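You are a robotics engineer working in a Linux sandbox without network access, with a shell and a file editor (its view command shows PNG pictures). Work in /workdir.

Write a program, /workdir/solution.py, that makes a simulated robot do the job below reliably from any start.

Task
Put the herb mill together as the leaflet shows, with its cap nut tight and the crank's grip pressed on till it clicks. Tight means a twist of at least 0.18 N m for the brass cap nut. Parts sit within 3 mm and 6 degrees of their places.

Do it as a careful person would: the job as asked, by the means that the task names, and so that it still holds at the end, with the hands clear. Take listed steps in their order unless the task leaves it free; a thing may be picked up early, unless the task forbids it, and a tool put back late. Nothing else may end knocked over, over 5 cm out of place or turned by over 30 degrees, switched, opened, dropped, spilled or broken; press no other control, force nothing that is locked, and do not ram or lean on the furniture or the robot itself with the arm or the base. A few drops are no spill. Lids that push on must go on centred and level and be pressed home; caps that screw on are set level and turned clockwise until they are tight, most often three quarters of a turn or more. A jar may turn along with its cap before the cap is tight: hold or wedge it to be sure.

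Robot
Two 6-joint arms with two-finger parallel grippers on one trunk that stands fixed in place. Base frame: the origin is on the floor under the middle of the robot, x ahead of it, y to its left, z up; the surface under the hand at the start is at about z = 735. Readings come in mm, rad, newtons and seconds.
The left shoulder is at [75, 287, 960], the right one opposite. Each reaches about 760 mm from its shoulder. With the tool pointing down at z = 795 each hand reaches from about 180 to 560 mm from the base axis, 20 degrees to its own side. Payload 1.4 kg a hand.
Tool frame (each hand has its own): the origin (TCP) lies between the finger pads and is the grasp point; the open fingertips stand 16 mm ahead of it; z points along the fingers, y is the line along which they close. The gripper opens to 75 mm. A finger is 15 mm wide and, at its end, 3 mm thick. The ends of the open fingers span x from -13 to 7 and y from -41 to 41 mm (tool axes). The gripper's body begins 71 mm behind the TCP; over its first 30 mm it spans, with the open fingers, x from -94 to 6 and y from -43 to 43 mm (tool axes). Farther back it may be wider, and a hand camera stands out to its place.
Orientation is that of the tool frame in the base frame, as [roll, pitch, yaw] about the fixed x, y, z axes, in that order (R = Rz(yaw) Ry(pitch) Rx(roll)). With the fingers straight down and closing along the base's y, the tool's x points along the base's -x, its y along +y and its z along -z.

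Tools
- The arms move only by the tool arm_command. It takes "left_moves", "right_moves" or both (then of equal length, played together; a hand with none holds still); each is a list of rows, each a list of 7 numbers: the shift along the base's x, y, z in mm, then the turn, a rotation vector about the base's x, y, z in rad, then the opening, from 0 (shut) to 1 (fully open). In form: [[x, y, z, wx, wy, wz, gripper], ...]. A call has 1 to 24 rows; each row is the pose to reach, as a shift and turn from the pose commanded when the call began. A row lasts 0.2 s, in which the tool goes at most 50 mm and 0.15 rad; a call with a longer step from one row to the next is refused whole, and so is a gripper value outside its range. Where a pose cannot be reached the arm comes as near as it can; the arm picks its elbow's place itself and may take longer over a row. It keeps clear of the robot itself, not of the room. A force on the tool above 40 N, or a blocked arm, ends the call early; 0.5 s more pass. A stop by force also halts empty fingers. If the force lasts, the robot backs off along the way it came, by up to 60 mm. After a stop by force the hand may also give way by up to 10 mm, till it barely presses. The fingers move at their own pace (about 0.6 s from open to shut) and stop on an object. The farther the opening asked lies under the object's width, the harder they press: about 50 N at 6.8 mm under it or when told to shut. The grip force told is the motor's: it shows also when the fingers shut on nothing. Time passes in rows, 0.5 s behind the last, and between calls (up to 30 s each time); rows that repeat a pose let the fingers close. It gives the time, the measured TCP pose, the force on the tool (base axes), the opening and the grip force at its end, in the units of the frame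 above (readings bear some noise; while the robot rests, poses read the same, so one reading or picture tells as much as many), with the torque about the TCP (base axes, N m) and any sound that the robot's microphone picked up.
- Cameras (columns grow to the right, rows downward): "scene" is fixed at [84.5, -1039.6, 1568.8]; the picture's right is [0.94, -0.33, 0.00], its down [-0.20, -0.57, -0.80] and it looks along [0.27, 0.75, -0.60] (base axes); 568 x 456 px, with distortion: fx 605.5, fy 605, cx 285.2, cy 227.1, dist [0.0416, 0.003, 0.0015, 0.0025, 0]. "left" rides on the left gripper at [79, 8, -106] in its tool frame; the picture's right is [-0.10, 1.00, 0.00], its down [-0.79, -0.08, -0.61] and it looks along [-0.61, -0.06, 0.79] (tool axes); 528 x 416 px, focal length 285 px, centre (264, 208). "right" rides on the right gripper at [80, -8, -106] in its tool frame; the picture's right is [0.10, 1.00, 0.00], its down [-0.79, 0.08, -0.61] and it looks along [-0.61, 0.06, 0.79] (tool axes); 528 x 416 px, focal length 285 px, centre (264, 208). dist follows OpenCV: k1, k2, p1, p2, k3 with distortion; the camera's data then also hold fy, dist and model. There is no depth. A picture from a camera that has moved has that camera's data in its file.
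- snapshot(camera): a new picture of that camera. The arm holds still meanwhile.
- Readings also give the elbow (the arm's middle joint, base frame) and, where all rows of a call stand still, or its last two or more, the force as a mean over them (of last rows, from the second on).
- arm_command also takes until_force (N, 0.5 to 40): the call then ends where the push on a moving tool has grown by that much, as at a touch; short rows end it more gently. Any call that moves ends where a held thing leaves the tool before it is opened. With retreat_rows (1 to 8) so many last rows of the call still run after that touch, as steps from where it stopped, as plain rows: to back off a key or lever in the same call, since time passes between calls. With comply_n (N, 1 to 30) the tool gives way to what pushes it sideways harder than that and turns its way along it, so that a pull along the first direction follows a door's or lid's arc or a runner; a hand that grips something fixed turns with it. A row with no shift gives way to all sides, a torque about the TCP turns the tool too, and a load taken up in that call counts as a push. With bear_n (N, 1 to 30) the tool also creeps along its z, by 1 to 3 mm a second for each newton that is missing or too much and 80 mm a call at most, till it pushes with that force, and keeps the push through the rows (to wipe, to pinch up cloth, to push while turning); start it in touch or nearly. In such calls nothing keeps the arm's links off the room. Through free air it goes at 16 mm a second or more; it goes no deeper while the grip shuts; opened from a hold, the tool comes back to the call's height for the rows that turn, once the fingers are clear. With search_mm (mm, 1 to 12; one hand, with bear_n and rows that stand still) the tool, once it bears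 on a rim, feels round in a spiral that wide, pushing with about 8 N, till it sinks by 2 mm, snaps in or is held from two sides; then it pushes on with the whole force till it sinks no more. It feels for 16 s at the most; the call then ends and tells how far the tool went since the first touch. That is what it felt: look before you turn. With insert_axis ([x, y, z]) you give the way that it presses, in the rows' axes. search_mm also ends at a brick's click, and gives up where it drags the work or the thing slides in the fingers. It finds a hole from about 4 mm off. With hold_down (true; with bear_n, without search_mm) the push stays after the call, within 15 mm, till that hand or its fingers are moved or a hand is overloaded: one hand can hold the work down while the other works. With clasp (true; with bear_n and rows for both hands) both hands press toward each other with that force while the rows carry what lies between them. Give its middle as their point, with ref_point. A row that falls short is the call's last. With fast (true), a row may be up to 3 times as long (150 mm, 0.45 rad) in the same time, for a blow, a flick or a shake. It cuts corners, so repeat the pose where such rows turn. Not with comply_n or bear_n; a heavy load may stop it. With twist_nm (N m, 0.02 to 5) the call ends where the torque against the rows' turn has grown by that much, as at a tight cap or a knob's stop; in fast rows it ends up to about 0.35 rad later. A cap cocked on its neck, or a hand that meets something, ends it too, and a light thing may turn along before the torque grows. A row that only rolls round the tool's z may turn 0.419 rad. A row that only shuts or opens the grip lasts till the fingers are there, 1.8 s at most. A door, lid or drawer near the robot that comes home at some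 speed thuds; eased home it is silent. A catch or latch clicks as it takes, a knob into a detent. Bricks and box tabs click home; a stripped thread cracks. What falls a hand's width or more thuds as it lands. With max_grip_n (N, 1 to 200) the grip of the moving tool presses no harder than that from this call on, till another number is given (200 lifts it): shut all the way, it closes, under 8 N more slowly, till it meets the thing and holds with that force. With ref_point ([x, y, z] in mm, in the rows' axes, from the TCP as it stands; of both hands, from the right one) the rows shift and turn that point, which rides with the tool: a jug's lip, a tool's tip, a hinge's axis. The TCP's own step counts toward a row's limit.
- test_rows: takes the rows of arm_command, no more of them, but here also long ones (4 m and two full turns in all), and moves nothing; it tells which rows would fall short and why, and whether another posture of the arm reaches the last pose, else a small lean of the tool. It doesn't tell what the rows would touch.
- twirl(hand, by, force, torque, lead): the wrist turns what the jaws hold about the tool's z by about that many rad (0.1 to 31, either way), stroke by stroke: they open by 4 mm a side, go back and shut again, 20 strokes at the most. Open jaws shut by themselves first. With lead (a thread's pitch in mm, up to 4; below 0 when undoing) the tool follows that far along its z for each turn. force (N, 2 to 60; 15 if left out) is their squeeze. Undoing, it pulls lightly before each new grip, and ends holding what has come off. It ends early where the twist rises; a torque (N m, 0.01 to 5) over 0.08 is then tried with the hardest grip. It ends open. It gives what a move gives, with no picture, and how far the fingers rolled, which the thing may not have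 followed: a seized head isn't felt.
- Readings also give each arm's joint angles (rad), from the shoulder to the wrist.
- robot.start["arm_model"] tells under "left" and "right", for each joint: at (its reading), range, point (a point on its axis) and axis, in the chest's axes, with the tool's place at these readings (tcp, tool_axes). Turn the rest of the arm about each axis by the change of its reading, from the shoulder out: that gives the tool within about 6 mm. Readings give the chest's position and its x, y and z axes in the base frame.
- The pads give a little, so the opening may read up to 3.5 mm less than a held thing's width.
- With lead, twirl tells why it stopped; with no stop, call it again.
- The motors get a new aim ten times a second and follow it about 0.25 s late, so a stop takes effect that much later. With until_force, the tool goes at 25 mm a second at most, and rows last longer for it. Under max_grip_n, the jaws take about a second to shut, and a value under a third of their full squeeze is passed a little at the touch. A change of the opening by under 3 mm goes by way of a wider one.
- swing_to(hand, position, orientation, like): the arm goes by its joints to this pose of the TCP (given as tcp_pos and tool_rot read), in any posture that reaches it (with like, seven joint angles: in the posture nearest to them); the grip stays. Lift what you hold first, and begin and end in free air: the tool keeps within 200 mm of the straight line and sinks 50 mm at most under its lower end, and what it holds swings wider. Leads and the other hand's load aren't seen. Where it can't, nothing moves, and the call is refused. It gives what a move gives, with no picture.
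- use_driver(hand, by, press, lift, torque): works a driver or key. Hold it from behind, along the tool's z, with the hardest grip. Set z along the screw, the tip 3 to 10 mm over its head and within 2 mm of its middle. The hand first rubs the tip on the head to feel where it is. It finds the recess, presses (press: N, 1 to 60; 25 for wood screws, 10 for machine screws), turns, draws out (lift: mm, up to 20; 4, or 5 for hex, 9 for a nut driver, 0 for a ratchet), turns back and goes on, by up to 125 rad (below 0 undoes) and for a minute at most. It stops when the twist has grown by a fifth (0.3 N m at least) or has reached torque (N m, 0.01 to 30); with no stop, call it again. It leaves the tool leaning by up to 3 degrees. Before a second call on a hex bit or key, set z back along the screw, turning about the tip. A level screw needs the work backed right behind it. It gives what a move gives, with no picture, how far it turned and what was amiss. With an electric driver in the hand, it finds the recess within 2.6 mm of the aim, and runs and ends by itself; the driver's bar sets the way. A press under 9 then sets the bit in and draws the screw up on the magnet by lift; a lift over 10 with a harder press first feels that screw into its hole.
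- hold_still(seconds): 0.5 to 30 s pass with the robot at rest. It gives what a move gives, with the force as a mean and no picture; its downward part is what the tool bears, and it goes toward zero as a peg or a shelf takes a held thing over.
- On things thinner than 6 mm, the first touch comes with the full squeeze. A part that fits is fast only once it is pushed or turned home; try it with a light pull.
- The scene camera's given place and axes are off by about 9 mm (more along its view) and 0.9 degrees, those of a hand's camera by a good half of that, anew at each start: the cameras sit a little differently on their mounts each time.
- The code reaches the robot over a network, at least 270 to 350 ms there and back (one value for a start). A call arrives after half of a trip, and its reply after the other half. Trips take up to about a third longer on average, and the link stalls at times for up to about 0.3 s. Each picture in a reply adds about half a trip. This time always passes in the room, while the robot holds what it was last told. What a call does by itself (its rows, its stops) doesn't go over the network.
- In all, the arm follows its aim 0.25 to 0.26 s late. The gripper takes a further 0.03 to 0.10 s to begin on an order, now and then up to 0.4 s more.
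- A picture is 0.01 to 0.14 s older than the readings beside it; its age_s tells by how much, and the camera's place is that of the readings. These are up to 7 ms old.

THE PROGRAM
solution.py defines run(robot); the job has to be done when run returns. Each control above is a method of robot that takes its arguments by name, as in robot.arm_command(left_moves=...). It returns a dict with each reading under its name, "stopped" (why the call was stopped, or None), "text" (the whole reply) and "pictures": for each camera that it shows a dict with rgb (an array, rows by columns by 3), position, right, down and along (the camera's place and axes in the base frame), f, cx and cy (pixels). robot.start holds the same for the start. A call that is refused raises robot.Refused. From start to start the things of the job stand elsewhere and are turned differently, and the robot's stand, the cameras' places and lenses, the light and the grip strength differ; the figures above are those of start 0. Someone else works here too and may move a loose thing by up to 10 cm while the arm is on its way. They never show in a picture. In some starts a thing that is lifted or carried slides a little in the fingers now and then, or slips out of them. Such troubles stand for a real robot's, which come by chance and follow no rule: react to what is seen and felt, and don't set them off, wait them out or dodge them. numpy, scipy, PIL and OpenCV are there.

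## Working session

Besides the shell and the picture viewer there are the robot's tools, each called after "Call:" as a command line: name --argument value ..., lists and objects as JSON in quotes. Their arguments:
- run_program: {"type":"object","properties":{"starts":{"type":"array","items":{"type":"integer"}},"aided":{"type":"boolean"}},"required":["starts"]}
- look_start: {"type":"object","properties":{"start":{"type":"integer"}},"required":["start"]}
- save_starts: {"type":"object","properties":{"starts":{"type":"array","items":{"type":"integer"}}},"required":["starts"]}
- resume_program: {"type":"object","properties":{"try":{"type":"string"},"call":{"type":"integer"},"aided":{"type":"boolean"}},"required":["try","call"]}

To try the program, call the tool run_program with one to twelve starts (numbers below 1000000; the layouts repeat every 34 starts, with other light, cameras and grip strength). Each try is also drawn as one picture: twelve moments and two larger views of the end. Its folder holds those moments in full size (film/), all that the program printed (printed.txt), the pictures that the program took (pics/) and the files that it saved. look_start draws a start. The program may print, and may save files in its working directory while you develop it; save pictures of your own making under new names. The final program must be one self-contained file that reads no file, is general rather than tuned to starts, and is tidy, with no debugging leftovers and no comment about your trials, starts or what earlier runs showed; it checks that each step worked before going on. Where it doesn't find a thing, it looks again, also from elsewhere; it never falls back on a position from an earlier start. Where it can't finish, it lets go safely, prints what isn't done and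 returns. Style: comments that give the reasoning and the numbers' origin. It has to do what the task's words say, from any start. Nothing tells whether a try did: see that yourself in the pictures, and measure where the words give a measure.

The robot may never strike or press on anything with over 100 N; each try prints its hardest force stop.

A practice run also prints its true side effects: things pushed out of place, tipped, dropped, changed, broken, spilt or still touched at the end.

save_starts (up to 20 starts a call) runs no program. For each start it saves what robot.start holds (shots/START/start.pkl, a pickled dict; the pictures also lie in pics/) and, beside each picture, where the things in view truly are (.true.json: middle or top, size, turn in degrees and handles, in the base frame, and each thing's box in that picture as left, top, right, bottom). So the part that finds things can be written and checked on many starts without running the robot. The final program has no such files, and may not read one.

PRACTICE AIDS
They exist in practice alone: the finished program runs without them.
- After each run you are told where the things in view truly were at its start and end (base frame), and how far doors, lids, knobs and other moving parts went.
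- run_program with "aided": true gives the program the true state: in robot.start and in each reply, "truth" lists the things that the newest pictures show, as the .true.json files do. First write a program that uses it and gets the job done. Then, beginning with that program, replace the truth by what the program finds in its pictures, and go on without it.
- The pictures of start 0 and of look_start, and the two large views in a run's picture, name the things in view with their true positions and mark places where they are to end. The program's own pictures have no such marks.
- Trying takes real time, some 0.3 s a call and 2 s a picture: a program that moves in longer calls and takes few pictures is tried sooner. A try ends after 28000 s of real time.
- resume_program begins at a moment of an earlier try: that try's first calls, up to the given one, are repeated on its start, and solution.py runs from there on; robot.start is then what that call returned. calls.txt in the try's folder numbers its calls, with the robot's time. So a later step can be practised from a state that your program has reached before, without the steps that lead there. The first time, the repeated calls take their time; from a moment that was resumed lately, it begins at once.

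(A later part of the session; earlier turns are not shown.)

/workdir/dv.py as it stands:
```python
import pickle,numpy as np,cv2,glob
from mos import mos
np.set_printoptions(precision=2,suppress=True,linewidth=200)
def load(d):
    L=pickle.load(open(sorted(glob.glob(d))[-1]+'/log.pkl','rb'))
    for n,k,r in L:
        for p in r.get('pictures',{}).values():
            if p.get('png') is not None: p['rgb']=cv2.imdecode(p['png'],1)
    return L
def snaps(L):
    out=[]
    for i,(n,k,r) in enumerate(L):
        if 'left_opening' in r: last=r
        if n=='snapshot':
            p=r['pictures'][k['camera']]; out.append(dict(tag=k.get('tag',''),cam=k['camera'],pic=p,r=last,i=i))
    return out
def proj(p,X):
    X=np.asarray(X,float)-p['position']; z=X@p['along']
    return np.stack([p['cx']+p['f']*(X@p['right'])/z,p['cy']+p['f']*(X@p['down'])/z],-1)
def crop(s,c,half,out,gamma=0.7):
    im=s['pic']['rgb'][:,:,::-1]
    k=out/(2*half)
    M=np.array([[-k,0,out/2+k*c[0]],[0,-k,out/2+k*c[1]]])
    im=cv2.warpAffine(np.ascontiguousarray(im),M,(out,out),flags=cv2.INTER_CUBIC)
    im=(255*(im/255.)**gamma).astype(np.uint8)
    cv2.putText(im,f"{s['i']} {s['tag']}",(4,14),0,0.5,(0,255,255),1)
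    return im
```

```bash
cd /workdir && cat src/c_arm.py src/d_parts.py
```

```text
# ---------------------------------------------------------------------------
# The arms. Lengths and ranges are those of the arm model, with both arms' angles
# counted the same way round and the fifth from its middle.
# ---------------------------------------------------------------------------

BASES = {"left": np.array([60.0, 300.0, 0.0]), "right": np.array([60.0, -300.0, 0.0])}
SHOULDER, UPPER_ARM, FOREARM, WRIST = (20.0, 960.0), 264.0, (-60.0, 245.0), 74.0
WRIST_TO_TCP = np.array([44.0, 0.0, 166.25])
JOINT_LOW = np.array([-2.58, -1.536, 0.035, -1.536, -1.536, -2.059])
JOINT_HIGH = np.array([2.58, 2.059, 3.054, 1.536, 1.536, 2.059])
DRAG = np.array([6, 17, 15, 9, 8, 9]) / 1000    # rad by which friction makes a joint trail its aim
USUAL_ERRORS = np.radians([0, 0, -0.4, 0.4, 0, 0, 0, 0.45, 0.6, 2.0, 0, 0])      # see true_joints


def links(base, joints):
    """The frames at the shoulder, the elbow, the forearm's end, the wrist and the TCP."""
    a = np.moveaxis(np.degrees(joints), -1, 0)
    shoulder = pose(base) @ turned(2, a[0]) @ at(SHOULDER[0], 0, SHOULDER[1]) @ turned(1, a[1])
    elbow = shoulder @ at(z=UPPER_ARM) @ turned(1, a[2])
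    forearm = elbow @ at(FOREARM[0], 0, FOREARM[1]) @ turned(1, a[3])
    wrist = forearm @ at(z=WRIST) @ turned(0, a[4]) @ turned(2, a[5])
    return shoulder, elbow, forearm, wrist, wrist @ pose(WRIST_TO_TCP)


def forward(base, joints):
    return links(base, joints)[-1]


def inverse(base, T):
    """The joint angles for a tool pose, with the elbow up; NaN where it is out of reach."""
    wrist = apply(T, -WRIST_TO_TCP) - base
    swivel = np.arctan2(wrist[..., 1], wrist[..., 0])
    M = turned(2, -np.degrees(swivel)) @ T
    pitch = np.arctan2(M[..., 0, 2], M[..., 2, 2])
    out = norm(wrist[..., :2]) - SHOULDER[0] - WRIST * np.sin(pitch)
    up = wrist[..., 2] - SHOULDER[1] - WRIST * np.cos(pitch)
    length = np.hypot(*FOREARM)
    cos = (out ** 2 + up ** 2 - UPPER_ARM ** 2 - length ** 2) / (2 * UPPER_ARM * length)
    bend = np.arccos(np.where(np.abs(cos) <= 1, cos, np.nan))
    shoulder = np.arctan2(out, up) - np.arctan2(length * np.sin(bend), UPPER_ARM + length * np.cos(bend))
    elbow = bend - np.arctan2(*FOREARM)
    return np.stack([swivel, shoulder, elbow, wrap(pitch - shoulder - elbow, 2 * np.pi),
                     np.arcsin(np.clip(-M[..., 1, 2], -1, 1)), np.arctan2(M[..., 1, 0], M[..., 1, 1])], -1)


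def levers(motor):
    """How far the hand stands out from each joint that bears its weight, per 400 mm."""
    upper, fore, hand = np.moveaxis(np.cumsum(motor[..., 1:4], -1), -1, 0)
    third = (WRIST + 50 * np.cos(motor[..., 4])) * np.sin(hand)
    second = third + FOREARM[0] * np.cos(fore) + FOREARM[1] * np.sin(fore)
    return np.stack([0 * hand, second + UPPER_ARM * np.sin(upper), second, third, 0 * hand, 0 * hand], -1) / 400


def true_joints(motor, errors):
    """errors: each joint's offset from its motor's reading, then its sag under load."""
    return motor + errors[..., :6] + errors[..., 6:12] * levers(motor)


class Trouble(Exception):
    """A step did not work out."""


class Arm:
    """One arm. It is steered in true poses and joint angles; `errors` and `mount`, which the
    cameras measure, link these to what the motors read."""

    def __init__(self, robot, hand):
        self.robot, self.hand, self.base = robot, hand, BASES[hand]
        self.errors = USUAL_ERRORS
        self.drag = np.array([-DRAG, DRAG])     # per joint, when it runs backward and forward
        self.grip = 1.0
        self.read(robot.start)
        self.aim = self.motor.copy()
        picture = robot.start["pictures"][hand]
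        axes = np.c_[picture["right"], picture["down"], picture["along"]]
        self.mount = inv(self.tool) @ pose(picture["position"], Rotation.from_matrix(axes).as_matrix())

    def read(self, reply):
        self.reply = reply
        turn = Rotation.from_euler("xyz", reply[self.hand + "_tool_rot"]).as_matrix()
        self.motor = inverse(self.base, pose(reply[self.hand + "_tcp_pos"], turn))
        self.opening = reply[self.hand + "_opening"]
        self.force = np.array(reply[self.hand + "_force"])
        return reply

    @property
    def joints(self):
        return true_joints(self.motor, self.errors)

    @property
    def tool(self):
        return forward(self.base, self.joints)

    def motor_for(self, joints):
        motor = joints
        for _ in range(3):
            motor = motor + joints - true_joints(motor, self.errors)
        return motor

    def slack(self, joints):
        """How far, in rad, the nearest joint is from its end, or the elbow from straight."""
        motor = self.motor_for(joints)
        low = np.maximum(JOINT_LOW, [-9, -9, 0.55, -9, -1.3, -9])
        high = np.minimum(JOINT_HIGH, [9, 9, 9, 9, 1.3, 9])
        return np.nan_to_num(np.minimum(motor - low, high - motor).min(-1), nan=-1)

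    def send(self, aims, **options):
        """Plays motor aims, one a row. A call that is stopped ends the play."""
        for first in range(0, len(aims), 20):
            part = np.clip(aims[first:first + 20], JOINT_LOW, JOINT_HIGH)
            rows = gap(forward(self.base, part), forward(self.base, self.aim))
            rows = np.c_[rows, np.full(len(rows), self.grip)].tolist()
            self.read(self.robot.arm_command(**{self.hand + "_moves": rows}, **options))
            self.aim = part[-1]
            if self.reply["stopped"]:
                self.aim = self.motor.copy()
                break
        return self.reply

    def follow(self, path, pace=30.0, free=True, **options):
        """Runs through true joint angles at up to `pace` mm a row, easing in and out. The aim
        leads each joint by its drag, which is measured anew after each move in free air."""
        knots = np.vstack([self.motor, self.motor_for(np.atleast_2d(path))])
        fine = np.vstack([np.linspace(a, b, 8, endpoint=False) for a, b in zip(knots, knots[1:])] + [knots[-1]])
        tools = forward(self.base, fine)
        steps = gap(tools[1:], tools[:-1])
        length = np.r_[0, np.cumsum(np.maximum(norm(steps[:, :3]), 330 * norm(steps[:, 3:])) + 1e-6)]
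        count = int(length[-1] / pace) + 4
        speeds = np.minimum(np.minimum(np.arange(1, count + 1) / 2, np.arange(count, 0, -1) ** 2 / 12), 1)
        marks = np.cumsum(speeds) / speeds.sum() * length[-1]
        motors = np.stack([np.interp(marks, length, column) for column in fine.T], -1)
        aims, lead, pivot, way = [], self.aim - self.motor, self.motor.copy(), np.zeros(6)
        for motor in motors:
            moving = np.abs(motor - pivot) > 0.001
            way = np.where(moving, np.sign(motor - pivot), way)
            pivot = np.where(moving, motor, pivot)
            wanted = np.where(way == 0, lead, self.drag[(way > 0) * 1, np.arange(6)])
            lead = lead + np.clip(wanted - lead, -0.015, 0.015)
            aims.append(motor + lead)
        aims.append(motors[-1] + wanted)
        start = self.motor
        self.send(np.array(aims), **options)
        if free and not self.reply["stopped"]:
            ran = (way != 0) & ((np.abs(self.motor - start) > 0.003) | (len(knots) > 2))
            self.drag[(way[ran] > 0) * 1, np.nonzero(ran)[0]] = (self.aim - self.motor)[ran]
        return self.reply

    def line(self, target, pace=15.0, **options):
        """Takes the tool straight to a pose."""
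        tool = self.tool
        path = inverse(self.base, nudged(tool, np.linspace(0, 1, 7)[1:, None] * gap(target, tool)))
        if np.isnan(path).any():
            raise Trouble("a pose is out of reach")
        return self.follow(path, pace, **options)

    def settle(self, target, onward=-UP, within=0.5):
        """Brings the tool to a pose precisely. Friction repeats itself when a joint comes from
        the same side, so each try takes a short run-up, in the direction of the move that is
        to follow; joints that this move leaves at rest take a run-up of their own."""
        joints = inverse(self.base, target)
        run_up = joints - inverse(self.base, shifted(target, -8 * np.asarray(onward)))
        if np.isnan(run_up).any():
            raise Trouble("a pose is out of reach")
        run_up = np.where(run_up < -0.002, -1, 1) * np.maximum(np.abs(run_up), 0.008)
        for _ in range(5):
            self.follow([joints - run_up, joints], 4.0)
            miss = gap(target, self.tool)
            if norm(np.cross(miss[:3], onward)) < within and norm(miss[:3]) < 3 * within and norm(miss[3:]) < 0.008:
                break
        return miss

    def set_grip(self, opening, **options):
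        self.grip = float(np.clip(opening / 75, 0, 1))
        return self.send(np.array([self.aim] * 2), **options)

    def resync(self):
        """Rows count from the last command, which is unknown at first and after a stop.
        A swing to where the tool is makes it known."""
        T = forward(self.base, self.motor)
        self.aim = self.motor.copy()
        self.read(self.robot.swing_to(hand=self.hand, position=T[:3, 3].tolist(),
                                      orientation=Rotation.from_matrix(T[:3, :3]).as_euler("xyz").tolist(),
                                      like=list(self.reply[self.hand + "_joint angles"])))


def tool_at(place, yaw=0.0, pitch=0.0, roll=0.0):
    """A tool pose: fingers down, the camera looking along `yaw`, then leaning by `pitch` so
    that the fingers point that way too, and by `roll` to the side."""
    return pose(place) @ turned(2, yaw) @ turned(0, roll) @ turned(1, 180 - np.asarray(pitch))


# ---------------------------------------------------------------------------
# The things of the job. Sizes were measured in the hand cameras. Each frame has z = 0 at
# the thing's underside, as it sits in the mill.
# ---------------------------------------------------------------------------

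TABLE, BOARD_TOP = 735.0, 744.0


def mill_shape():
    """The opening for the catch box faces -y; the collar's notches lie on the x axis."""
    shape = Shape(2.0).box(-69.4, 69.4, -69.4, 69.4, 3, 8.6).box(-68, 68, -68, 68, 0, 10.2, False)
    shape.box(-49.6, 49.6, 40, 50, 10, 50, False).lines((-49.6, 50, 10.2), (49.6, 50, 10.2))
    shape.box(-54, 54, -50, 54, 50, 57.6)
    shape.lathe([(28.3, 57.6), (34.85, 57.6), (34.85, 73.6), (28.3, 73.6)], [1], [1])
    shape.lathe([(0, 57.6), (4.1, 57.6), (4.1, 80.6), (2.9, 83.6), (0, 83.6)], [3], [1, 2])
    for s in (-1, 1):
        shape.box(s * 28.8, s * 49.6, -49.5, 50, 10, 50, False)
        shape.lines((s * 28.8, -49.5, 50), (s * 28.8, -49.5, 10.2), (s * 49.6, -49.5, 10.2), (s * 49.6, 50, 10.2),
                    (s * 49.6, 50, 50)).lines((s * 49.6, -49.5, 10.2), (s * 49.6, -49.5, 50))
        shape.circle(28.3, 73.6, arc=(s * 90 - 77.5, s * 90 + 77.5)).circle(34.85, 73.6, arc=(s * 90 - 80, s * 90 + 80))
        for y in (-6.1, 6.1):
            shape.lines((s * 27.6, y, 73.6), (s * 34.3, y, 73.6))
    return shape


def ring_shape():
    shape = Shape(1).lathe([(22, 0), (27.4, 0), (27.4, 27.2), (25.8, 29.7), (22, 29.7)], [1, 3, 4], [1, 2])
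    return shape.box(26.4, 34, -3.3, 3.3, 8, 13).box(-34, -26.4, -3.3, 3.3, 8, 13)


def cone_shape():
    profile = [(0, 0), (17.1, 0), (7.8, 20.9), (5.9, 20.9), (5.9, 89.4), (2.6, 89.4), (2.6, 96.7), (2.6, 108.5),
               (1.8, 110.5), (0, 110.5)]
    return Shape(1).lathe(profile, [1, 2, 4, 8], [1, 3, 6]).box(-3.9, 3.9, -3.9, 3.9, 89.4, 96.7)


def crank_shape():
    """The square hole is at the origin, the pin on the x axis."""
    half = [(-11.8, -8.9), (-8.8, -11.9), (13, -11.9), (69.7, -8.5), (74.6, -7), (78.6, -2.5)]
    shape = Shape(1).prism(half + [(x, -y) for x, y in half[::-1]], 0, 7).loop(rectangle(-4.3, 4.3, -4.3, 4.3), 7)
    return shape.lathe([(0, 7), (4, 7), (4, 23.3), (2.5, 25.8), (0, 25.8)], [1, 3], [1, 2], at(69.7))


def box_shape():
    """The front plate's back is at y = 0, the knob toward -y."""
    shape = Shape().box(-33.6, 33.6, -5.9, 0, 0.5, 39.6).box(-27.2, 27.2, 0, 81.5, 0, 3, False)
    for wall in ((-27.2, -23.8, 0, 81.5), (23.8, 27.2, 0, 81.5), (-27.2, 27.2, 78, 81.5), (-27.2, 27.2, 0, 3.5)):
        shape.box(*wall, 0, 36, False)
    for z in (0, 36):
        shape.lines((-27.2, 0, z), (-27.2, 81.5, z), (27.2, 81.5, z), (27.2, 0, z))
    for x in (-27.2, 27.2):
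        shape.lines((x, 81.5, 0), (x, 81.5, 36))
    shape.loop(rectangle(-23.8, 23.8, 3.5, 78), 36).loop(rectangle(-23.8, 23.8, 3.5, 78), 3)
    return shape.lathe([(0, 0), (4.7, 0), (4.7, 8), (8, 11), (8, 19), (0, 19)], [4], [1, 2, 3], at(0, -5.9, 20) @ turned(0, 90))


class Part:
    def __init__(self, name, shape, spin=0):
        self.name, self.shape = name, shape
        self.spin = spin        # the turn about z after which it looks the same; 0 if it is round
        self.middle = (shape.cloud.min(0) + shape.cloud.max(0)) / 2
        self.radius = norm(shape.cloud - self.middle).max()


MILL = Part("mill body", mill_shape(), 360)
SCREEN = Part("brass screen", Shape(1).lathe(
    [(4.55, 0), (27.2, 0), (27.2, 2.7), (24.1, 2.7), (24.1, 1), (8.8, 1), (8.8, 14), (4.55, 14)], [1, 2, 3, 6, 7], [5]))
RING = Part("ring burr", ring_shape(), 180)
CONE = Part("cone burr", cone_shape(), 90)
HOPPER = Part("red hopper", Shape().lathe(
    [(28.6, 0), (31.6, 0), (31.6, 14.2), (46.8, 37.7), (46.8, 51.2), (44.35, 51.2), (44.35, 40), (22.15, 14.2),
     (28.6, 14.2)], [1, 4, 5, 7], [1, 2, 3]))
LID = Part("hopper lid", Shape().lathe(
    [(6.35, 0), (41.7, 0), (41.7, 5), (47.3, 6), (47.3, 8), (12.4, 12), (12.4, 24.7), (6.35, 24.7)], [4, 5, 6, 7], [5]))
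SPACER = Part("white spacer", Shape(1).lathe([(6.5, 0), (11.07, 0), (11.07, 13.8), (6.5, 13.8)], [1, 2, 3], [1]))
CRANK = Part("crank", crank_shape(), 360)
NUT = Part("brass cap nut", Shape(1).lathe(
    [(0, 0), (13.2, 0), (13.2, 13.4), (9, 17.5), (4.5, 19.2), (0, 19.6)], [1, 2], [1, 2, 3]))
GRIP = Part("crank grip", Shape(1).lathe(
    [(0, 0), (8.2, 0), (10.3, 6), (12.9, 12), (13.3, 18), (13.7, 24), (11.7, 31.2), (5, 34.5), (0, 35)],
    [1, 6], [1, 2, 3, 4, 5, 6]))
BOX = Part("catch box", box_shape(), 360)
PARTS = [SCREEN, RING, CONE, HOPPER, LID, SPACER, CRANK, NUT, GRIP, BOX]
```

```bash
cd /workdir && cat src/e_view.py src/f_calib.py dev_head.py e2.py dl.py
```

```text
# ---------------------------------------------------------------------------
# Seeing: a shape's edges are laid over a picture and its pose is moved till they fit.
# ---------------------------------------------------------------------------

def spread(sideways, height, tilt, spin):
    """How well a pose is known, as the inverse variances of a nudge: mm, mm, degrees, degrees."""
    return np.diag(np.r_[sideways, sideways, height, np.radians([tilt, tilt, spin])] ** -2.0)


class View:
    """A hand camera's picture, with the arm's readings at that time."""

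    def __init__(self, arm, picture):
        self.arm, self.motor = arm, arm.motor
        self.rgb = np.asarray(picture["rgb"])
        self.focal, self.centre = picture["f"], np.array([picture["cx"], picture["cy"]])
        # The square root evens out the contrast between light and shade.
        self.image = cv2.GaussianBlur(np.sqrt(self.rgb.astype(np.float32)) * 16, (0, 0), 0.6)
        self.pieces = finger_pieces(arm.opening) + [np.array(list(itertools.product((-94, 6), (-50, 50), (-100, -58))))]
        self.blockers = []      # (shape, pose) of other things that may hide an edge
        self.update()

    def update(self):
        """Places the camera as the arm's calibration now has it."""
        self.tool = forward(self.arm.base, true_joints(self.motor, self.arm.errors))
        self.camera = self.tool @ self.arm.mount

    @property
    def eye(self):
        return self.camera[:3, 3]

    def project(self, points):
        local = apply(inv(self.camera), points)
        return self.centre + self.focal * local[..., :2] / np.maximum(local[..., 2:], 1)

    def ray(self, pixel):
        return unit(np.r_[(pixel - self.centre) / self.focal, 1]) @ self.camera[:3, :3].T

    @cached_property
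    def hulls(self):
        return [ConvexHull(piece).equations for piece in self.pieces]

    def shows(self, points):
        """Which points lie in the picture and aren't behind the hand or another thing."""
        pixels = self.project(points)
        shown = ((pixels > 4) & (pixels < np.array(self.rgb.shape[1::-1]) - 4)).all(-1)
        ends, eye = apply(inv(self.tool), points), self.arm.mount[:3, 3]
        for planes in self.hulls:
            start, rate = planes[:, :3] @ eye + planes[:, 3] - 0.8, (ends - eye) @ planes[:, :3].T
            crossing = -start / np.where(np.abs(rate) < 1e-9, 1e-9, rate)
            enter, leave = np.where(rate < 0, crossing, 0).max(1), np.where(rate >= 0, crossing, 1).min(1)
            shown &= enter >= np.minimum(leave, 1)
        for shape, T in self.blockers:
            shown[shown] = ~shape.hides(apply(inv(T), points[shown]), apply(inv(T), self.eye))
        return shown

    def outline(self, shape, T):
        """A shape's visible edge points (in its own frame) and their planes' normals."""
        points, normals = shape.contour(apply(inv(T), self.eye))
        shown = self.shows(apply(T, points))
        return points[shown], normals[shown]

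    def across(self, T, normals):
        return unit((normals @ T[:3, :3].T @ self.camera[:3, :3])[:, :2])

    def edges(self, pixels, across, reach):
        """Per point, how far along `across` the likeliest edge lies, and how clear it is (0 to 1)."""
        steps = np.arange(-reach - 1, reach + 1.01, 0.5)
        lines = pixels[:, None] + steps[:, None] * across[:, None] - 0.5
        strip = 0
        for aside in (-1, 0, 1):
            spots = (lines + aside * (across[:, ::-1] * [1, -1])[:, None]).astype(np.float32)
            strip = strip + cv2.remap(self.image, spots, None, cv2.INTER_CUBIC, borderMode=cv2.BORDER_REPLICATE) / 3
        slope = norm(strip[:, 2:] - strip[:, :-2])
        before, here, after = slope[:, :-2], slope[:, 1:-1], slope[:, 2:]
        peak = (here >= before) & (here > after)
        offset = np.where(peak, steps[2:-2] + 0.25 * (before - after) / np.minimum(before - 2 * here + after, -1e-6), 0)
        clear = peak * here / (here + 8)
        best = np.arange(len(pixels)), (clear * np.exp(-0.5 * (offset / (0.6 * reach)) ** 2)).argmax(1)
        return offset[best], clear[best]

    @cached_property
    def edge_maps(self):
        """For 12 directions, how clearly an edge runs across that direction at each pixel."""
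        gx, gy = cv2.Scharr(self.image, -1, 1, 0) / 32, cv2.Scharr(self.image, -1, 0, 1) / 32
        xx, xy, yy = (gx * gx).sum(2), (gx * gy).sum(2), (gy * gy).sum(2)
        slopes = [np.sqrt(np.maximum(xx * c * c + 2 * xy * c * s + yy * s * s, 0))
                  for c, s in [(float(np.cos(a)), float(np.sin(a))) for a in np.arange(12) * np.pi / 12]]
        maps = []
        for k in range(12):
            excess = np.maximum(slopes[k] - slopes[k - 6], 0)
            maps.append(np.pad(cv2.GaussianBlur(excess / (excess + 5) * 255, (0, 0), 1.0).astype(np.uint8), 64))
        return np.array(maps)

    def slide(self, shape, T, reach):
        """Slides a shape's outline by up to `reach` pixels to where most edges lie under it.
        Gives the match (0 to 1) and the pose shifted across the line of sight."""
        points, normals = self.outline(shape, T)
        if len(points) < 12:
            return 0.0, T
        pick = np.linspace(0, len(points) - 1, min(len(points), 160)).astype(int)
        pixels = self.project(apply(T, points[pick]))
        ways = np.round(heading(self.across(T, normals[pick])) / 15).astype(int) % 12
        total = np.zeros((2 * reach + 1,) * 2, np.float32)
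        for (col, row), way in zip(pixels.astype(int) + 64 - reach, ways):
            total += self.edge_maps[way, row:row + 2 * reach + 1, col:col + 2 * reach + 1]
        row, col = np.unravel_index(total.argmax(), total.shape)
        middle = apply(T, points.mean(0))
        ray = self.ray(self.project(middle) + [col - reach, row - reach])
        return total.max() / 255 / len(pick), shifted(T, self.eye + ray * norm(middle - self.eye) - middle)

    def fit(self, shape, T, known, reaches=(4, 3, 2, 1.5, 1.5), expected=None):
        """Moves a pose till the shape's edges lie on those of the picture; `known` holds it near
        the expected pose. Gives the pose, the share of the outline that fits, and what this
        picture alone says about a nudge from it (normal equations `weight`, `pull`)."""
        expected = T if expected is None else expected
        fit = SimpleNamespace(pose=T, share=0.0, length=0.0, weight=np.zeros((6, 6)), pull=np.zeros(6), view=self)
        for count, reach in enumerate(reaches):
            if count % 2 == 0:
                points, normals = self.outline(shape, fit.pose)
            if len(points) < 10:
                break
            placed, across = apply(fit.pose, points), self.across(fit.pose, normals)
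            offset, clear = self.edges(self.project(placed), across, reach)
            local = apply(inv(self.camera), placed)
            scale = self.focal / local[:, 2:]
            slope = np.c_[across, -(across * local[:, :2]).sum(1) / local[:, 2]] * scale @ self.camera[:3, :3].T
            rows = np.c_[slope, np.cross(placed - fit.pose[:3, 3], slope)]
            # Neighbouring points err alike: 8 pixels of outline count as one reading, good to 0.3 pixels.
            span = shape.spacing * scale[:, 0]
            weights = clear / (1 + (offset / (0.3 * reach)) ** 2) * span / 8 / 0.3 ** 2
            fit.weight, pull = (rows.T * weights) @ rows, (rows.T * weights) @ offset
            step = np.linalg.solve(fit.weight + known, pull + known @ gap(expected, fit.pose))
            fit.pose, fit.pull = nudged(fit.pose, step), pull - fit.weight @ step
            fit.length = span.sum()
            fit.share = np.mean(np.minimum(clear / 0.4, 1) * (np.abs(offset - rows @ step) < 0.7))
        return fit


# ---------------------------------------------------------------------------
# Calibration. The readings are off by a few degrees and the cameras sit loosely. Both errors
# stay the same within a start, so they follow from seeing the same things from several poses.
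# ---------------------------------------------------------------------------

ERROR_SIZES = np.radians([1.0, 1.3, 1.4, 2.2, 1.4, 1.8, 0.001, 0.3, 0.4, 0.8, 0.001, 0.001])     # offsets, sags


class Thing:
    """A part at one place, with the pictures that show it there."""

    def __init__(self, part, T, known=spread(200, 8, 10, 60)):
        self.part, self.pose, self.sightings = part, T, []
        self.guess, self.known = T, known       # unless told otherwise: on the table, the board or its edge

    @property
    def middle(self):
        return apply(self.pose, self.part.middle)

    def saw(self, fit):
        """Keeps a fit, in the camera's axes. The arm model leaves the camera's place open by
        0.6 mm and 0.15 degrees, which is added to the fit's own doubt."""
        back = inv(fit.view.camera)
        axes = np.kron(np.eye(2), back[:3, :3])
        local = back @ fit.pose
        doubt = axes @ np.linalg.inv(fit.weight + spread(100, 100, 60, 60)) @ axes.T
        lever = np.eye(6)
        lever[:3, 3:] = np.cross(local[:3, 3], np.eye(3))
        shake = lever @ np.linalg.inv(spread(0.6, 0.6, 0.15, 0.15)) @ lever.T
        self.sightings.append(SimpleNamespace(
            arm=fit.view.arm, motor=fit.view.motor, local=local, lean=doubt @ axes @ fit.pull,
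            scale=np.linalg.cholesky(np.linalg.inv(doubt + shake)).T))


def find_mount(view):
    """Places the camera on its hand by the open fingers' outline. It may sit 15 mm from where
    it is said to be, but is turned by only half a degree."""
    arm, shape = view.arm, finger_edges(view.arm.opening)
    view.hulls = []
    sight = unit(view.tool[:3, 3] - view.eye)
    tries = sorted((view.slide(shape, shifted(view.tool, sight * far), 40) for far in np.arange(-16, 16.1, 1.5)),
                   key=lambda found: -found[0])
    fit = max((view.fit(shape, T, spread(8, 8, 0.3, 0.3), (4, 3, 3, 2, 2, 1.5, 1.5)) for _, T in tries[:3]),
              key=lambda fit: fit.share)
    del view.hulls
    if fit.share > 0.6:
        arm.mount = inv(fit.pose) @ view.camera
        view.update()
    arm.mount_seen = arm.mount
    return fit.share > 0.6


def adjust(arms, things, rounds=3):
    """Finds the joint errors, camera mounts and poses of things that agree best with all
    sightings (Gauss-Newton; a sighting that disagrees with the rest counts less)."""
    things = [thing for thing in things if thing.sightings]
    seen = [(k, s) for k, thing in enumerate(things) for s in thing.sightings]
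    which, side = np.array([k for k, _ in seen]), np.array([arms.index(s.arm) for _, s in seen])
    motor, local, lean, scale = (np.array([getattr(s, key) for _, s in seen]) for key in ("motor", "local", "lean", "scale"))
    bases, rows = np.array([arm.base for arm in arms])[side], np.arange(len(seen))

    def misfit(step):
        """The sightings' residuals if all arms (18 numbers) and all things (6) take this step."""
        errors = np.array([arm.errors for arm in arms])[side] + step[:12]
        mounts = np.array([pose(step[12:15], rodrigues(step[15:18])) @ arm.mount for arm in arms])[side]
        poses = nudged(np.array([thing.pose for thing in things]), step[18:])[which]
        cameras = forward(bases, true_joints(motor, errors)) @ mounts
        return (scale @ (gap(inv(cameras) @ poses, local) - lean)[..., None])[..., 0]

    for _ in range(rounds):
        residual = misfit(np.zeros(24))
        slopes = np.stack([(misfit(1e-5 * step) - residual) / 1e-5 for step in np.eye(24)], -1)
        J = np.zeros((len(seen), 6, 36 + 6 * len(things)))
        for k in range(24):
            J[rows, :, 18 * side + k if k < 18 else 18 + 6 * which + k] = slopes[..., k]
        trust = 1 / np.sqrt(1 + (residual ** 2).sum(1) / max(20, 3 * np.median((residual ** 2).sum(1))))
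        J, residual = (J * trust[:, None, None]).reshape(6 * len(seen), -1), (residual * trust[:, None]).ravel()
        # The fingers fix the mount about the TCP.
        known = [np.r_[ERROR_SIZES ** -2.0, spread(0.5, 0.5, 0.4, 0.4).diagonal()] for arm in arms]
        known += [thing.known.diagonal() for thing in things]
        back = [np.r_[USUAL_ERRORS - arm.errors, gap(arm.mount_seen @ inv(arm.mount), np.eye(4))] for arm in arms]
        back += [gap(thing.guess, thing.pose) for thing in things]
        known, back = np.concatenate(known), np.concatenate(back)
        step = np.linalg.solve(J.T @ J + np.diag(known), known * back - J.T @ residual)
        for arm, own in zip(arms, step[:36].reshape(2, 18)):
            arm.errors = arm.errors + own[:12]
            arm.mount = pose(own[12:15], rodrigues(own[15:])) @ arm.mount
        for thing, own in zip(things, step[36:].reshape(-1, 6)):
            thing.pose = nudged(thing.pose, own)
    return norm(misfit(np.zeros(24)))


import pickle, time, traceback
np.set_printoptions(precision=2, suppress=True, linewidth=200)
class Tap:
    def __init__(s, robot):
        s.r = robot; s.start = robot.start; s.Refused = robot.Refused; s.log = [('start', {}, robot.start)]
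    def __getattr__(s, name):
        def call(**k):
            try: r = getattr(s.r, name)(**k)
            except s.Refused as e:
                s.log.append((name, k, {'refused': str(e)})); print('REFUSED', len(s.log) - 1, name, e); raise
            s.log.append((name, k, r))
            odd = [f'{a}: {b}' for a, b in r.items() if a not in KNOWN and not a.startswith(('left_', 'right_', 'chest', 'stops so', 'hardest')) and 'joints allow' not in a]
            if name != 'test_rows' and (r.get('stopped') or odd): print('  !!', len(s.log) - 1, name, r.get('stopped'), odd)
            return r
        return call
    def save(s):
        for n, k, r in s.log[1:]:
            for p in r.get('pictures', {}).values():
                if isinstance(p.get('rgb'), np.ndarray): p['png'] = cv2.imencode('.png', p['rgb'])[1]; p['rgb'] = None
        pickle.dump(s.log, open('log.pkl', 'wb'))
KNOWN = {'t', 'text', 'stopped', 'pictures', 'truth'}
SURVEY=[(205,300,0,0),(380,320,0,8),(470,300,0,25),(410,100,-12,22),(300,90,-15,8),(200,120,-15,0)]
def run(robot):
    robot=Tap(robot); A={h:Arm(robot,h) for h in BASES}; rng=np.random.default_rng(0)
    T={t['name']:t for t in robot.start['truth']}
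    def park(a): a.follow(inverse(a.base,tool_at([200,np.sign(a.base[1])*310,1000])),40)
    def snap(a,tag):
        r=robot.snapshot(camera=a.hand); robot.log[-1][1]['tag']=tag
        for t in r.get('truth',[]): T[t['name']]=t
    for a in A.values(): a.resync(); park(a)
    for h,a in A.items():
        s=np.sign(a.base[1])
        for x,y,yaw,pitch in SURVEY:
            a.follow(inverse(a.base,tool_at([x,s*y,1030],s*yaw,pitch)),40); snap(a,'survey')
        c=np.array(T['mill body']['centre']); az=heading(c-a.base)
        C=np.array([(az+y,p,d) for y in range(-75,76,15) for p in range(-10,46,5) for d in (230,280,330)])
        P=tool_at([0,0,0],C[:,0],C[:,1]); ray=unit([-np.sin(0.28),0,np.cos(0.28)])
        P=shifted(P,c-apply(P,a.mount[:3,3])-C[:,2:]*(P[:,:3,:3]@ray)); J=inverse(a.base,P)
        ok=(a.slack(J)>0.12)&(P[:,2,3]>900)&(P[:,0,3]<560)&(s*P[:,1,3]>-110)&(P[:,1,3]<350)&(apply(P,a.mount[:3,3])[:,2]>920)
        J=J[ok]; got=[np.median(J,0)]; W=np.array([2,1,1,1,1.5,1])
        for k in range(5):
            if len(J): got.append(J[np.min([norm((J-g)*W) for g in got],0).argmax()])
        got=got[1:]
        while got:
            got.sort(key=lambda j:-norm(j-a.joints)); j=got.pop()
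            mid=(j+a.joints)/2; Tm=forward(a.base,mid); up=inverse(a.base,shifted(Tm,[0,0,max(0,930-Tm[2,3])]))
            a.follow([mid if np.isnan(up).any() else up,j],40); snap(a,'cal')
        a.follow(inverse(a.base,tool_at([300,s*200,1020],0,10)),40); park(a)
    robot.save()
import glob,os
for f in sorted(glob.glob('/workdir/src/*.py')): exec(compile(open(f).read(),f,'exec'))
from dv import load,snaps,mos
import pickle,time
BYNAME={p.name:p for p in PARTS+[MILL]}
def truth(L):
    T={}
    for n,k,r in L:
        for t in r.get('truth',[]): T[t['name']]=t
    return T
def tpose(t):
    P=BYNAME[t['name']]; T=at(*t['centre'],t['yaw'])
    return T@pose(-P.middle)
def views(L):
    A={h:Arm(SimpleNamespace(start=L[0][2]),h) for h in BASES}; out=[]
    for i,(n,k,r) in enumerate(L):
        if 'left_opening' in r:
            for a in A.values(): a.read(r)
        if n=='snapshot' and k['camera']!='scene':
            v=View(A[k['camera']],r['pictures'][k['camera']]); v.tag=k.get('tag',''); v.i=i; out.append(v)
    return A,out
def show(v,items,out=400,half=None,text='',gamma=0.7):
    U=[v.project(apply(T,v.outline(sh,T)[0])) for sh,T in items]
    if len(U[0])==0: c=v.centre; half=264
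    else: lo,hi=U[0].min(0),U[0].max(0); c=(lo+hi)/2; half=half or (hi-lo).max()/2+12
    k=out/(2*half); M=np.array([[-k,0,out/2+k*(c[0]-0.5)],[0,-k,out/2+k*(c[1]-0.5)]])
    im=cv2.warpAffine(np.ascontiguousarray(v.rgb[:,:,::-1]),M,(out,out),flags=cv2.INTER_CUBIC); im=(255*(im/255.)**gamma).astype(np.uint8)
    for u,col in zip(U,[(0,255,0),(255,255,0),(255,0,255),(0,128,255)]*5):
        for p in u: cv2.circle(im,tuple(np.round((out/2-k*(p-c))*16).astype(int).tolist()),10,col,-1,cv2.LINE_AA,4)
    cv2.putText(im,text,(4,14),0,0.5,(0,255,255),1); return im
```

```bash
cd /workdir && cat dv.py mos.py t4.py tab.py; ls runs v shots/0 shots/0/pics; python3 tab.py | head -60
```

```text
import pickle,numpy as np,cv2,glob
from mos import mos
np.set_printoptions(precision=2,suppress=True,linewidth=200)
def load(d):
    L=pickle.load(open(sorted(glob.glob(d))[-1]+'/log.pkl','rb'))
    for n,k,r in L:
        for p in r.get('pictures',{}).values():
            if p.get('png') is not None: p['rgb']=cv2.imdecode(p['png'],1)
    return L
def snaps(L):
    out=[]
    for i,(n,k,r) in enumerate(L):
        if 'left_opening' in r: last=r
        if n=='snapshot':
            p=r['pictures'][k['camera']]; out.append(dict(tag=k.get('tag',''),cam=k['camera'],pic=p,r=last,i=i))
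    return out
def proj(p,X):
    X=np.asarray(X,float)-p['position']; z=X@p['along']
    return np.stack([p['cx']+p['f']*(X@p['right'])/z,p['cy']+p['f']*(X@p['down'])/z],-1)
def crop(s,c,half,out,gamma=0.7):
    im=s['pic']['rgb'][:,:,::-1]
    k=out/(2*half)
    M=np.array([[-k,0,out/2+k*c[0]],[0,-k,out/2+k*c[1]]])
    im=cv2.warpAffine(np.ascontiguousarray(im),M,(out,out),flags=cv2.INTER_CUBIC)
    im=(255*(im/255.)**gamma).astype(np.uint8)
    cv2.putText(im,f"{s['i']} {s['tag']}",(4,14),0,0.5,(0,255,255),1)
    return im
import cv2,numpy as np,sys
def mos(files,out,cols=3,scale=1.0,rot=False,crop=None):
    ims=[]
    for f in files:
        im=cv2.imread(f) if isinstance(f,str) else f
        if crop: im=im[crop[1]:crop[3],crop[0]:crop[2]]
        if rot: im=im[::-1,::-1]
        im=cv2.resize(im,None,fx=scale,fy=scale,interpolation=cv2.INTER_CUBIC if scale>1 else cv2.INTER_AREA)
        if isinstance(f,str): cv2.putText(im,f.split('/')[-1][:-4],(4,14),0,0.5,(0,255,255),1)
        ims.append(im)
    H=max(i.shape[0] for i in ims); W=max(i.shape[1] for i in ims)
    ims=[cv2.copyMakeBorder(i,0,H-i.shape[0],0,W-i.shape[1],0) for i in ims]
    while len(ims)%cols: ims.append(np.zeros_like(ims[0]))
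    cv2.imwrite(out,np.vstack([np.hstack(ims[i:i+cols]) for i in range(0,len(ims),cols)]))
from dl import *
cal={}; ims=[]
for st in range(11):
    L=load(f'runs/010_start{st}'); tr=truth(L); A,Vs=views(L)
    for h,a in A.items():
        a.opening=75; find_mount([v for v in Vs if v.arm is a][0])
    t=tr['mill body']; T0=at(*t['centre'],t['yaw'])@pose(-MILL.middle); mill=Thing(MILL,T0,spread(0.5,0.7,0.1+t['tilt'],0.5)); arms=list(A.values())
    for v in [v for v in Vs if v.tag=='cal']+[v for v in Vs if v.tag=='survey']:
        v.update(); s=unit(mill.middle-v.eye); first=sum(x.arm is v.arm for x in mill.sightings)<3
        if len(v.outline(MILL.shape,mill.pose)[0])<300: continue
        tries=sorted([v.slide(MILL.shape,nudged(mill.pose,np.r_[s*d,s*r]),55 if first else 20) for d in ((-25,-12,0,12,25) if first else (0,)) for r in ((-.09,-.06,-.03,0,.03,.06,.09) if first else (0,))],key=lambda x:-x[0])
        f=max([v.fit(MILL.shape,T,spread(30,30,10,10),(5,5,4,4,3,3,2,2,1.5,1.5)) for _,T in tries[:3]],key=lambda f:f.share)
        if f.share>0.66: mill.saw(f); res=adjust(arms,[mill],2)
    cal[st]=({h:(a.errors,a.mount,a.mount_seen) for h,a in A.items()},mill.pose)
    b=tr['mill work board']; B=at(*b['centre'][:2],748,b['yaw']+90)
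    g=np.stack(np.meshgrid(np.arange(420,-420,-1.4),np.arange(200,-200,-1.4)),-1)[...,::-1]; X=apply(B,np.c_[g.reshape(-1,2),np.zeros(g.size//2)]); st_=[]
    for v in Vs:
        if v.tag!='survey': continue
        v.update(); uv=v.project(X).reshape(*g.shape).astype(np.float32); im=cv2.remap(v.rgb,uv-0.5,None,cv2.INTER_LINEAR).astype(np.float32); im[~v.shows(X).reshape(g.shape[:2])]=np.nan; st_.append(im)
    im=np.nan_to_num(np.nanmedian(st_,0)).astype(np.uint8)[:,:,::-1].copy()
    for x in (-150,150):
        for y in (-400,400): cv2.circle(im,(int((420-y)/1.4),int((200-x)/1.4)),2,(0,255,0),-1)
    ims.append(im); print(st,len(mill.sightings),np.median(res).round(1),b['centre'],b['yaw'],tr.get('mill leaflet'))
pickle.dump(cal,open('cal2.pkl','wb')); mos(ims[:9],'v/a.png',3)
import json,glob,pickle,numpy as np
T={}
for s in range(34):
    d={}
    for f in glob.glob(f'shots/{s}/pics/*.true.json'):
        for t in json.load(open(f))['things']: d[t['name']]=t
    T[s]=d
names=sorted({n for d in T.values() for n in d})
print(names)
for n in names[7:]:
    print(n, {tuple(d[n]['size']) for d in T.values() if n in d})
    print('  ',' | '.join(f"{s}:{d[n]['centre'][0]:.0f},{d[n]['centre'][1]:.0f},{d[n]['centre'][2]:.0f} y{d[n]['yaw']:.0f}"+(f" t{d[n]['tilt']}" if d[n]['tilt'] else '') for s,d in T.items() if n in d))
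runs:
003_start26
004_start26
005_start1
005_start7
006_start14
006_start21
006_start33
007_start33
008_start26
009_start26
010_start0
010_start1
010_start10
010_start11
010_start2
010_start3
010_start4
010_start5
010_start6
010_start7
010_start8
010_start9

shots/0:
pics
start.pkl

shots/0/pics:
000_left.json
000_left.png
000_left.true.json
000_right.json
000_right.png
000_right.true.json
000_scene.json
000_scene.png
000_scene.true.json

v:
a.png
b.png
c.png
s0.png
sc0.png
sc12.png
sc18.png
sc6.png
['brass cap nut', 'brass screen', 'catch box', 'cone burr', 'crank', 'crank grip', 'door lever', 'hopper lid', 'mill body', 'mill leaflet', 'mill work board', 'red hopper', 'ring burr', 'white spacer']
hopper lid {(95.0, 95.0, 25.0)}
   0:542,-257,753 y173 t8 | 1:504,-218,756 y119 | 2:620,-238,756 y1 | 3:468,-370,756 y179 | 4:629,-345,754 y-7 t9 | 5:486,-204,756 y-90 | 6:469,-147,756 y79 | 7:394,-279,756 y-77 | 8:361,-247,756 y141 | 9:438,-161,756 y-81 | 10:483,-83,756 y-89 | 11:454,-426,756 y-69 | 12:572,-91,756 y71 | 13:362,-43,756 y25 | 14:575,-273,756 y-153 | 15:530,-188,756 y-90 | 16:503,-268,756 y-171 | 17:623,-38,755 y-125 t10 | 18:498,-289,756 y-108 | 19:518,-184,756 y83 | 20:695,-312,748 y-21 | 21:424,-266,756 y-90 | 22:454,-150,756 y11 | 23:486,-104,756 y-90 | 24:592,-169,753 y-28 t7 | 25:663,-279,748 y-95 t1 | 26:484,43,754 y-60 t9 | 27:322,-65,756 y21 | 28:281,88,756 y73 | 29:597,-300,753 y1 t8 | 30:599,-183,753 y-54 t8 | 31:475,-347,756 y10 | 32:573,-370,756 y175 | 33:541,-263,756 y26
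mill body {(140.0, 140.0, 84.0)}
   0:507,-101,785 y-160 t3 | 1:417,-62,786 y-90 | 2:604,-102,786 y4 | 3:576,-154,783 y-11 t5 | 4:433,-20,786 y-92 | 5:545,-46,785 y7 t2 | 6:509,9,784 y-72 t5 | 7:470,-112,786 y-151 | 8:418,44,786 y105 | 9:508,47,786 y96 | 10:563,87,784 y-60 t5 | 11:387,-167,786 y-90 | 12:489,81,786 y22 | 13:628,-119,784 y28 t5 | 14:409,32,786 y0 | 15:514,-18,786 y-90 | 16:404,-72,786 y19 | 17:558,142,786 y-103 | 18:474,-33,786 y15 | 19:509,52,786 y74 | 20:632,-22,783 y-67 t5 | 21:414,-121,786 y-5 | 22:445,41,786 y89 | 23:493,56,786 y26 | 24:592,34,782 y177 t5 | 25:605,-104,785 y-79 t2 | 26:315,-78,786 y-178 | 27:471,-84,786 y-90 | 28:454,28,786 y-144 | 29:565,-61,784 y180 t2 | 30:574,4,784 y-173 t6 | 31:505,-98,786 y-90 | 32:574,-123,786 y-24 t3 | 33:471,-84,786 y-90
mill leaflet {(420.0, 193.0, 265.0)}
   7:734,-96,868 y-106 | 26:711,-67,868 y-95
mill work board {(800.0, 300.0, 20.0)}
   0:368,-54,745 y-90 | 1:357,-62,745 y-90 | 2:498,-27,745 y-89 | 3:411,-134,745 y-90 | 4:461,-34,745 y-90 | 5:411,-34,745 y-90 | 6:358,15,745 y-91 | 7:362,-93,745 y-90 | 8:311,16,745 y-90 | 9:411,16,745 y-90 | 10:405,86,745 y-89 | 11:361,-134,745 y-90 | 12:422,57,745 y-88 | 13:461,-34,745 y-90 | 14:461,16,745 y-90 | 15:454,-18,745 y-90 | 17:461,116,745 y-90 | 18:368,-122,745 y-87 | 19:405,34,745 y-90 | 20:456,6,745 y-90 | 21:349,-96,745 y-90 | 22:361,16,745 y-90 | 23:411,66,745 y-90 | 24:411,66,745 y-90 | 25:483,-94,745 y-95 | 26:313,-87,745 y-91 | 27:411,-84,745 y-90 | 28:361,16,745 y-90 | 29:424,-67,745 y-91 | 30:418,-8,745 y-89 | 31:445,-98,745 y-90 | 32:445,-130,745 y-90 | 33:411,-84,745 y-90
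red hopper {(94.0, 94.0, 51.0)}
   0:259,294,769 y-44 | 1:525,115,766 y107 t12 | 2:622,101,769 y3 | 3:376,42,769 y-168 | 4:532,175,769 y-54 | 5:582,214,766 y115 t11 | 6:448,282,769 y-155 | 7:387,82,769 y-92 | 8:298,314,769 y122 | 9:572,307,768 y174 t14 | 10:538,432,769 y-53 | 11:525,81,767 y-74 t13 | 12:477,239,769 y-88 | 13:619,297,768 y-103 t16 | 14:596,46,769 y156 | 15:352,92,769 y-21 | 16:610,91,769 y150 | 17:353,88,769 y-97 | 18:262,124,769 y-134 | 19:278,371,769 y92 | 20:601,337,769 y-30 | 21:475,62,769 y-25 | 22:500,257,769 y-12 | 23:543,281,769 y51 | 24:572,290,767 y-109 t14 | 25:640,165,769 y-154 | 26:268,325,768 y-72 t15 | 27:427,107,769 y-49 | 28:421,196,769 y-90 | 29:328,-76,769 y-12 | 30:579,323,766 y133 t11 | 31:481,66,769 y127 | 32:539,50,769 y21 | 33:425,72,769 y92
ring burr {(69.0, 56.0, 30.0)}
   0:534,104,756 y50 t13 | 1:507,258,759 y-79 | 2:556,362,759 y-133 | 3:280,-153,759 y6 | 4:337,145,759 y169 | 5:321,245,759 y132 | 6:407,162,759 y70 | 7:253,243,759 y-24 | 8:421,357,759 y-67 | 9:449,191,759 y5 | 10:316,95,759 y-119 | 11:378,103,759 y64 | 12:451,432,759 y9 | 13:457,354,759 y70 | 14:477,387,759 y2 | 15:317,253,759 y126 | 16:593,265,759 y46 | 17:389,252,759 y-98 | 18:271,-169,759 y31 | 19:389,219,759 y-117 | 20:412,162,759 y85 | 21:279,59,759 y160 | 22:330,195,759 y-168 | 23:306,349,759 y106 | 24:273,281,759 y-86 | 25:436,141,759 y-156 | 26:406,193,759 y113 | 27:583,59,755 y154 t11 | 28:368,392,759 y79 | 29:302,213,759 y116 | 30:287,210,759 y-99 | 31:323,170,759 y117 | 32:447,218,759 y41 | 33:344,-48,759 y-2
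white spacer {(22.0, 22.0, 14.0)}
   0:331,-44,751 y172 | 1:220,109,751 y142 | 2:540,73,751 y-99 | 3:551,151,751 y-127 | 4:647,184,742 y-69 | 5:310,33,751 y113 | 6:292,397,751 y-24 | 7:345,2,751 y-89 | 8:307,408,751 y167 | 9:351,343,751 y21 | 10:308,422,751 y-136 | 11:507,-177,751 y41 | 12:289,209,751 y-115 | 13:314,79,751 y141 | 14:514,187,751 y-157 | 15:449,183,751 y-141 | 16:606,-78,751 y47 | 17:586,261,751 y-125 | 18:305,-70,751 y-49 | 19:472,247,751 y100 | 20:351,26,751 y124 | 21:472,202,751 y47 | 22:376,297,751 y-150 | 23:314,126,751 y-114 | 24:240,201,742 y-51 | 25:346,-9,751 y45 | 26:316,174,751 y115 | 27:592,-194,742 y22 | 28:398,271,751 y-95 | 29:470,82,751 y-157 | 30:442,227,751 y160 | 31:661,116,742 y88 | 32:400,137,751 y49 | 33:268,27,751 y52
```

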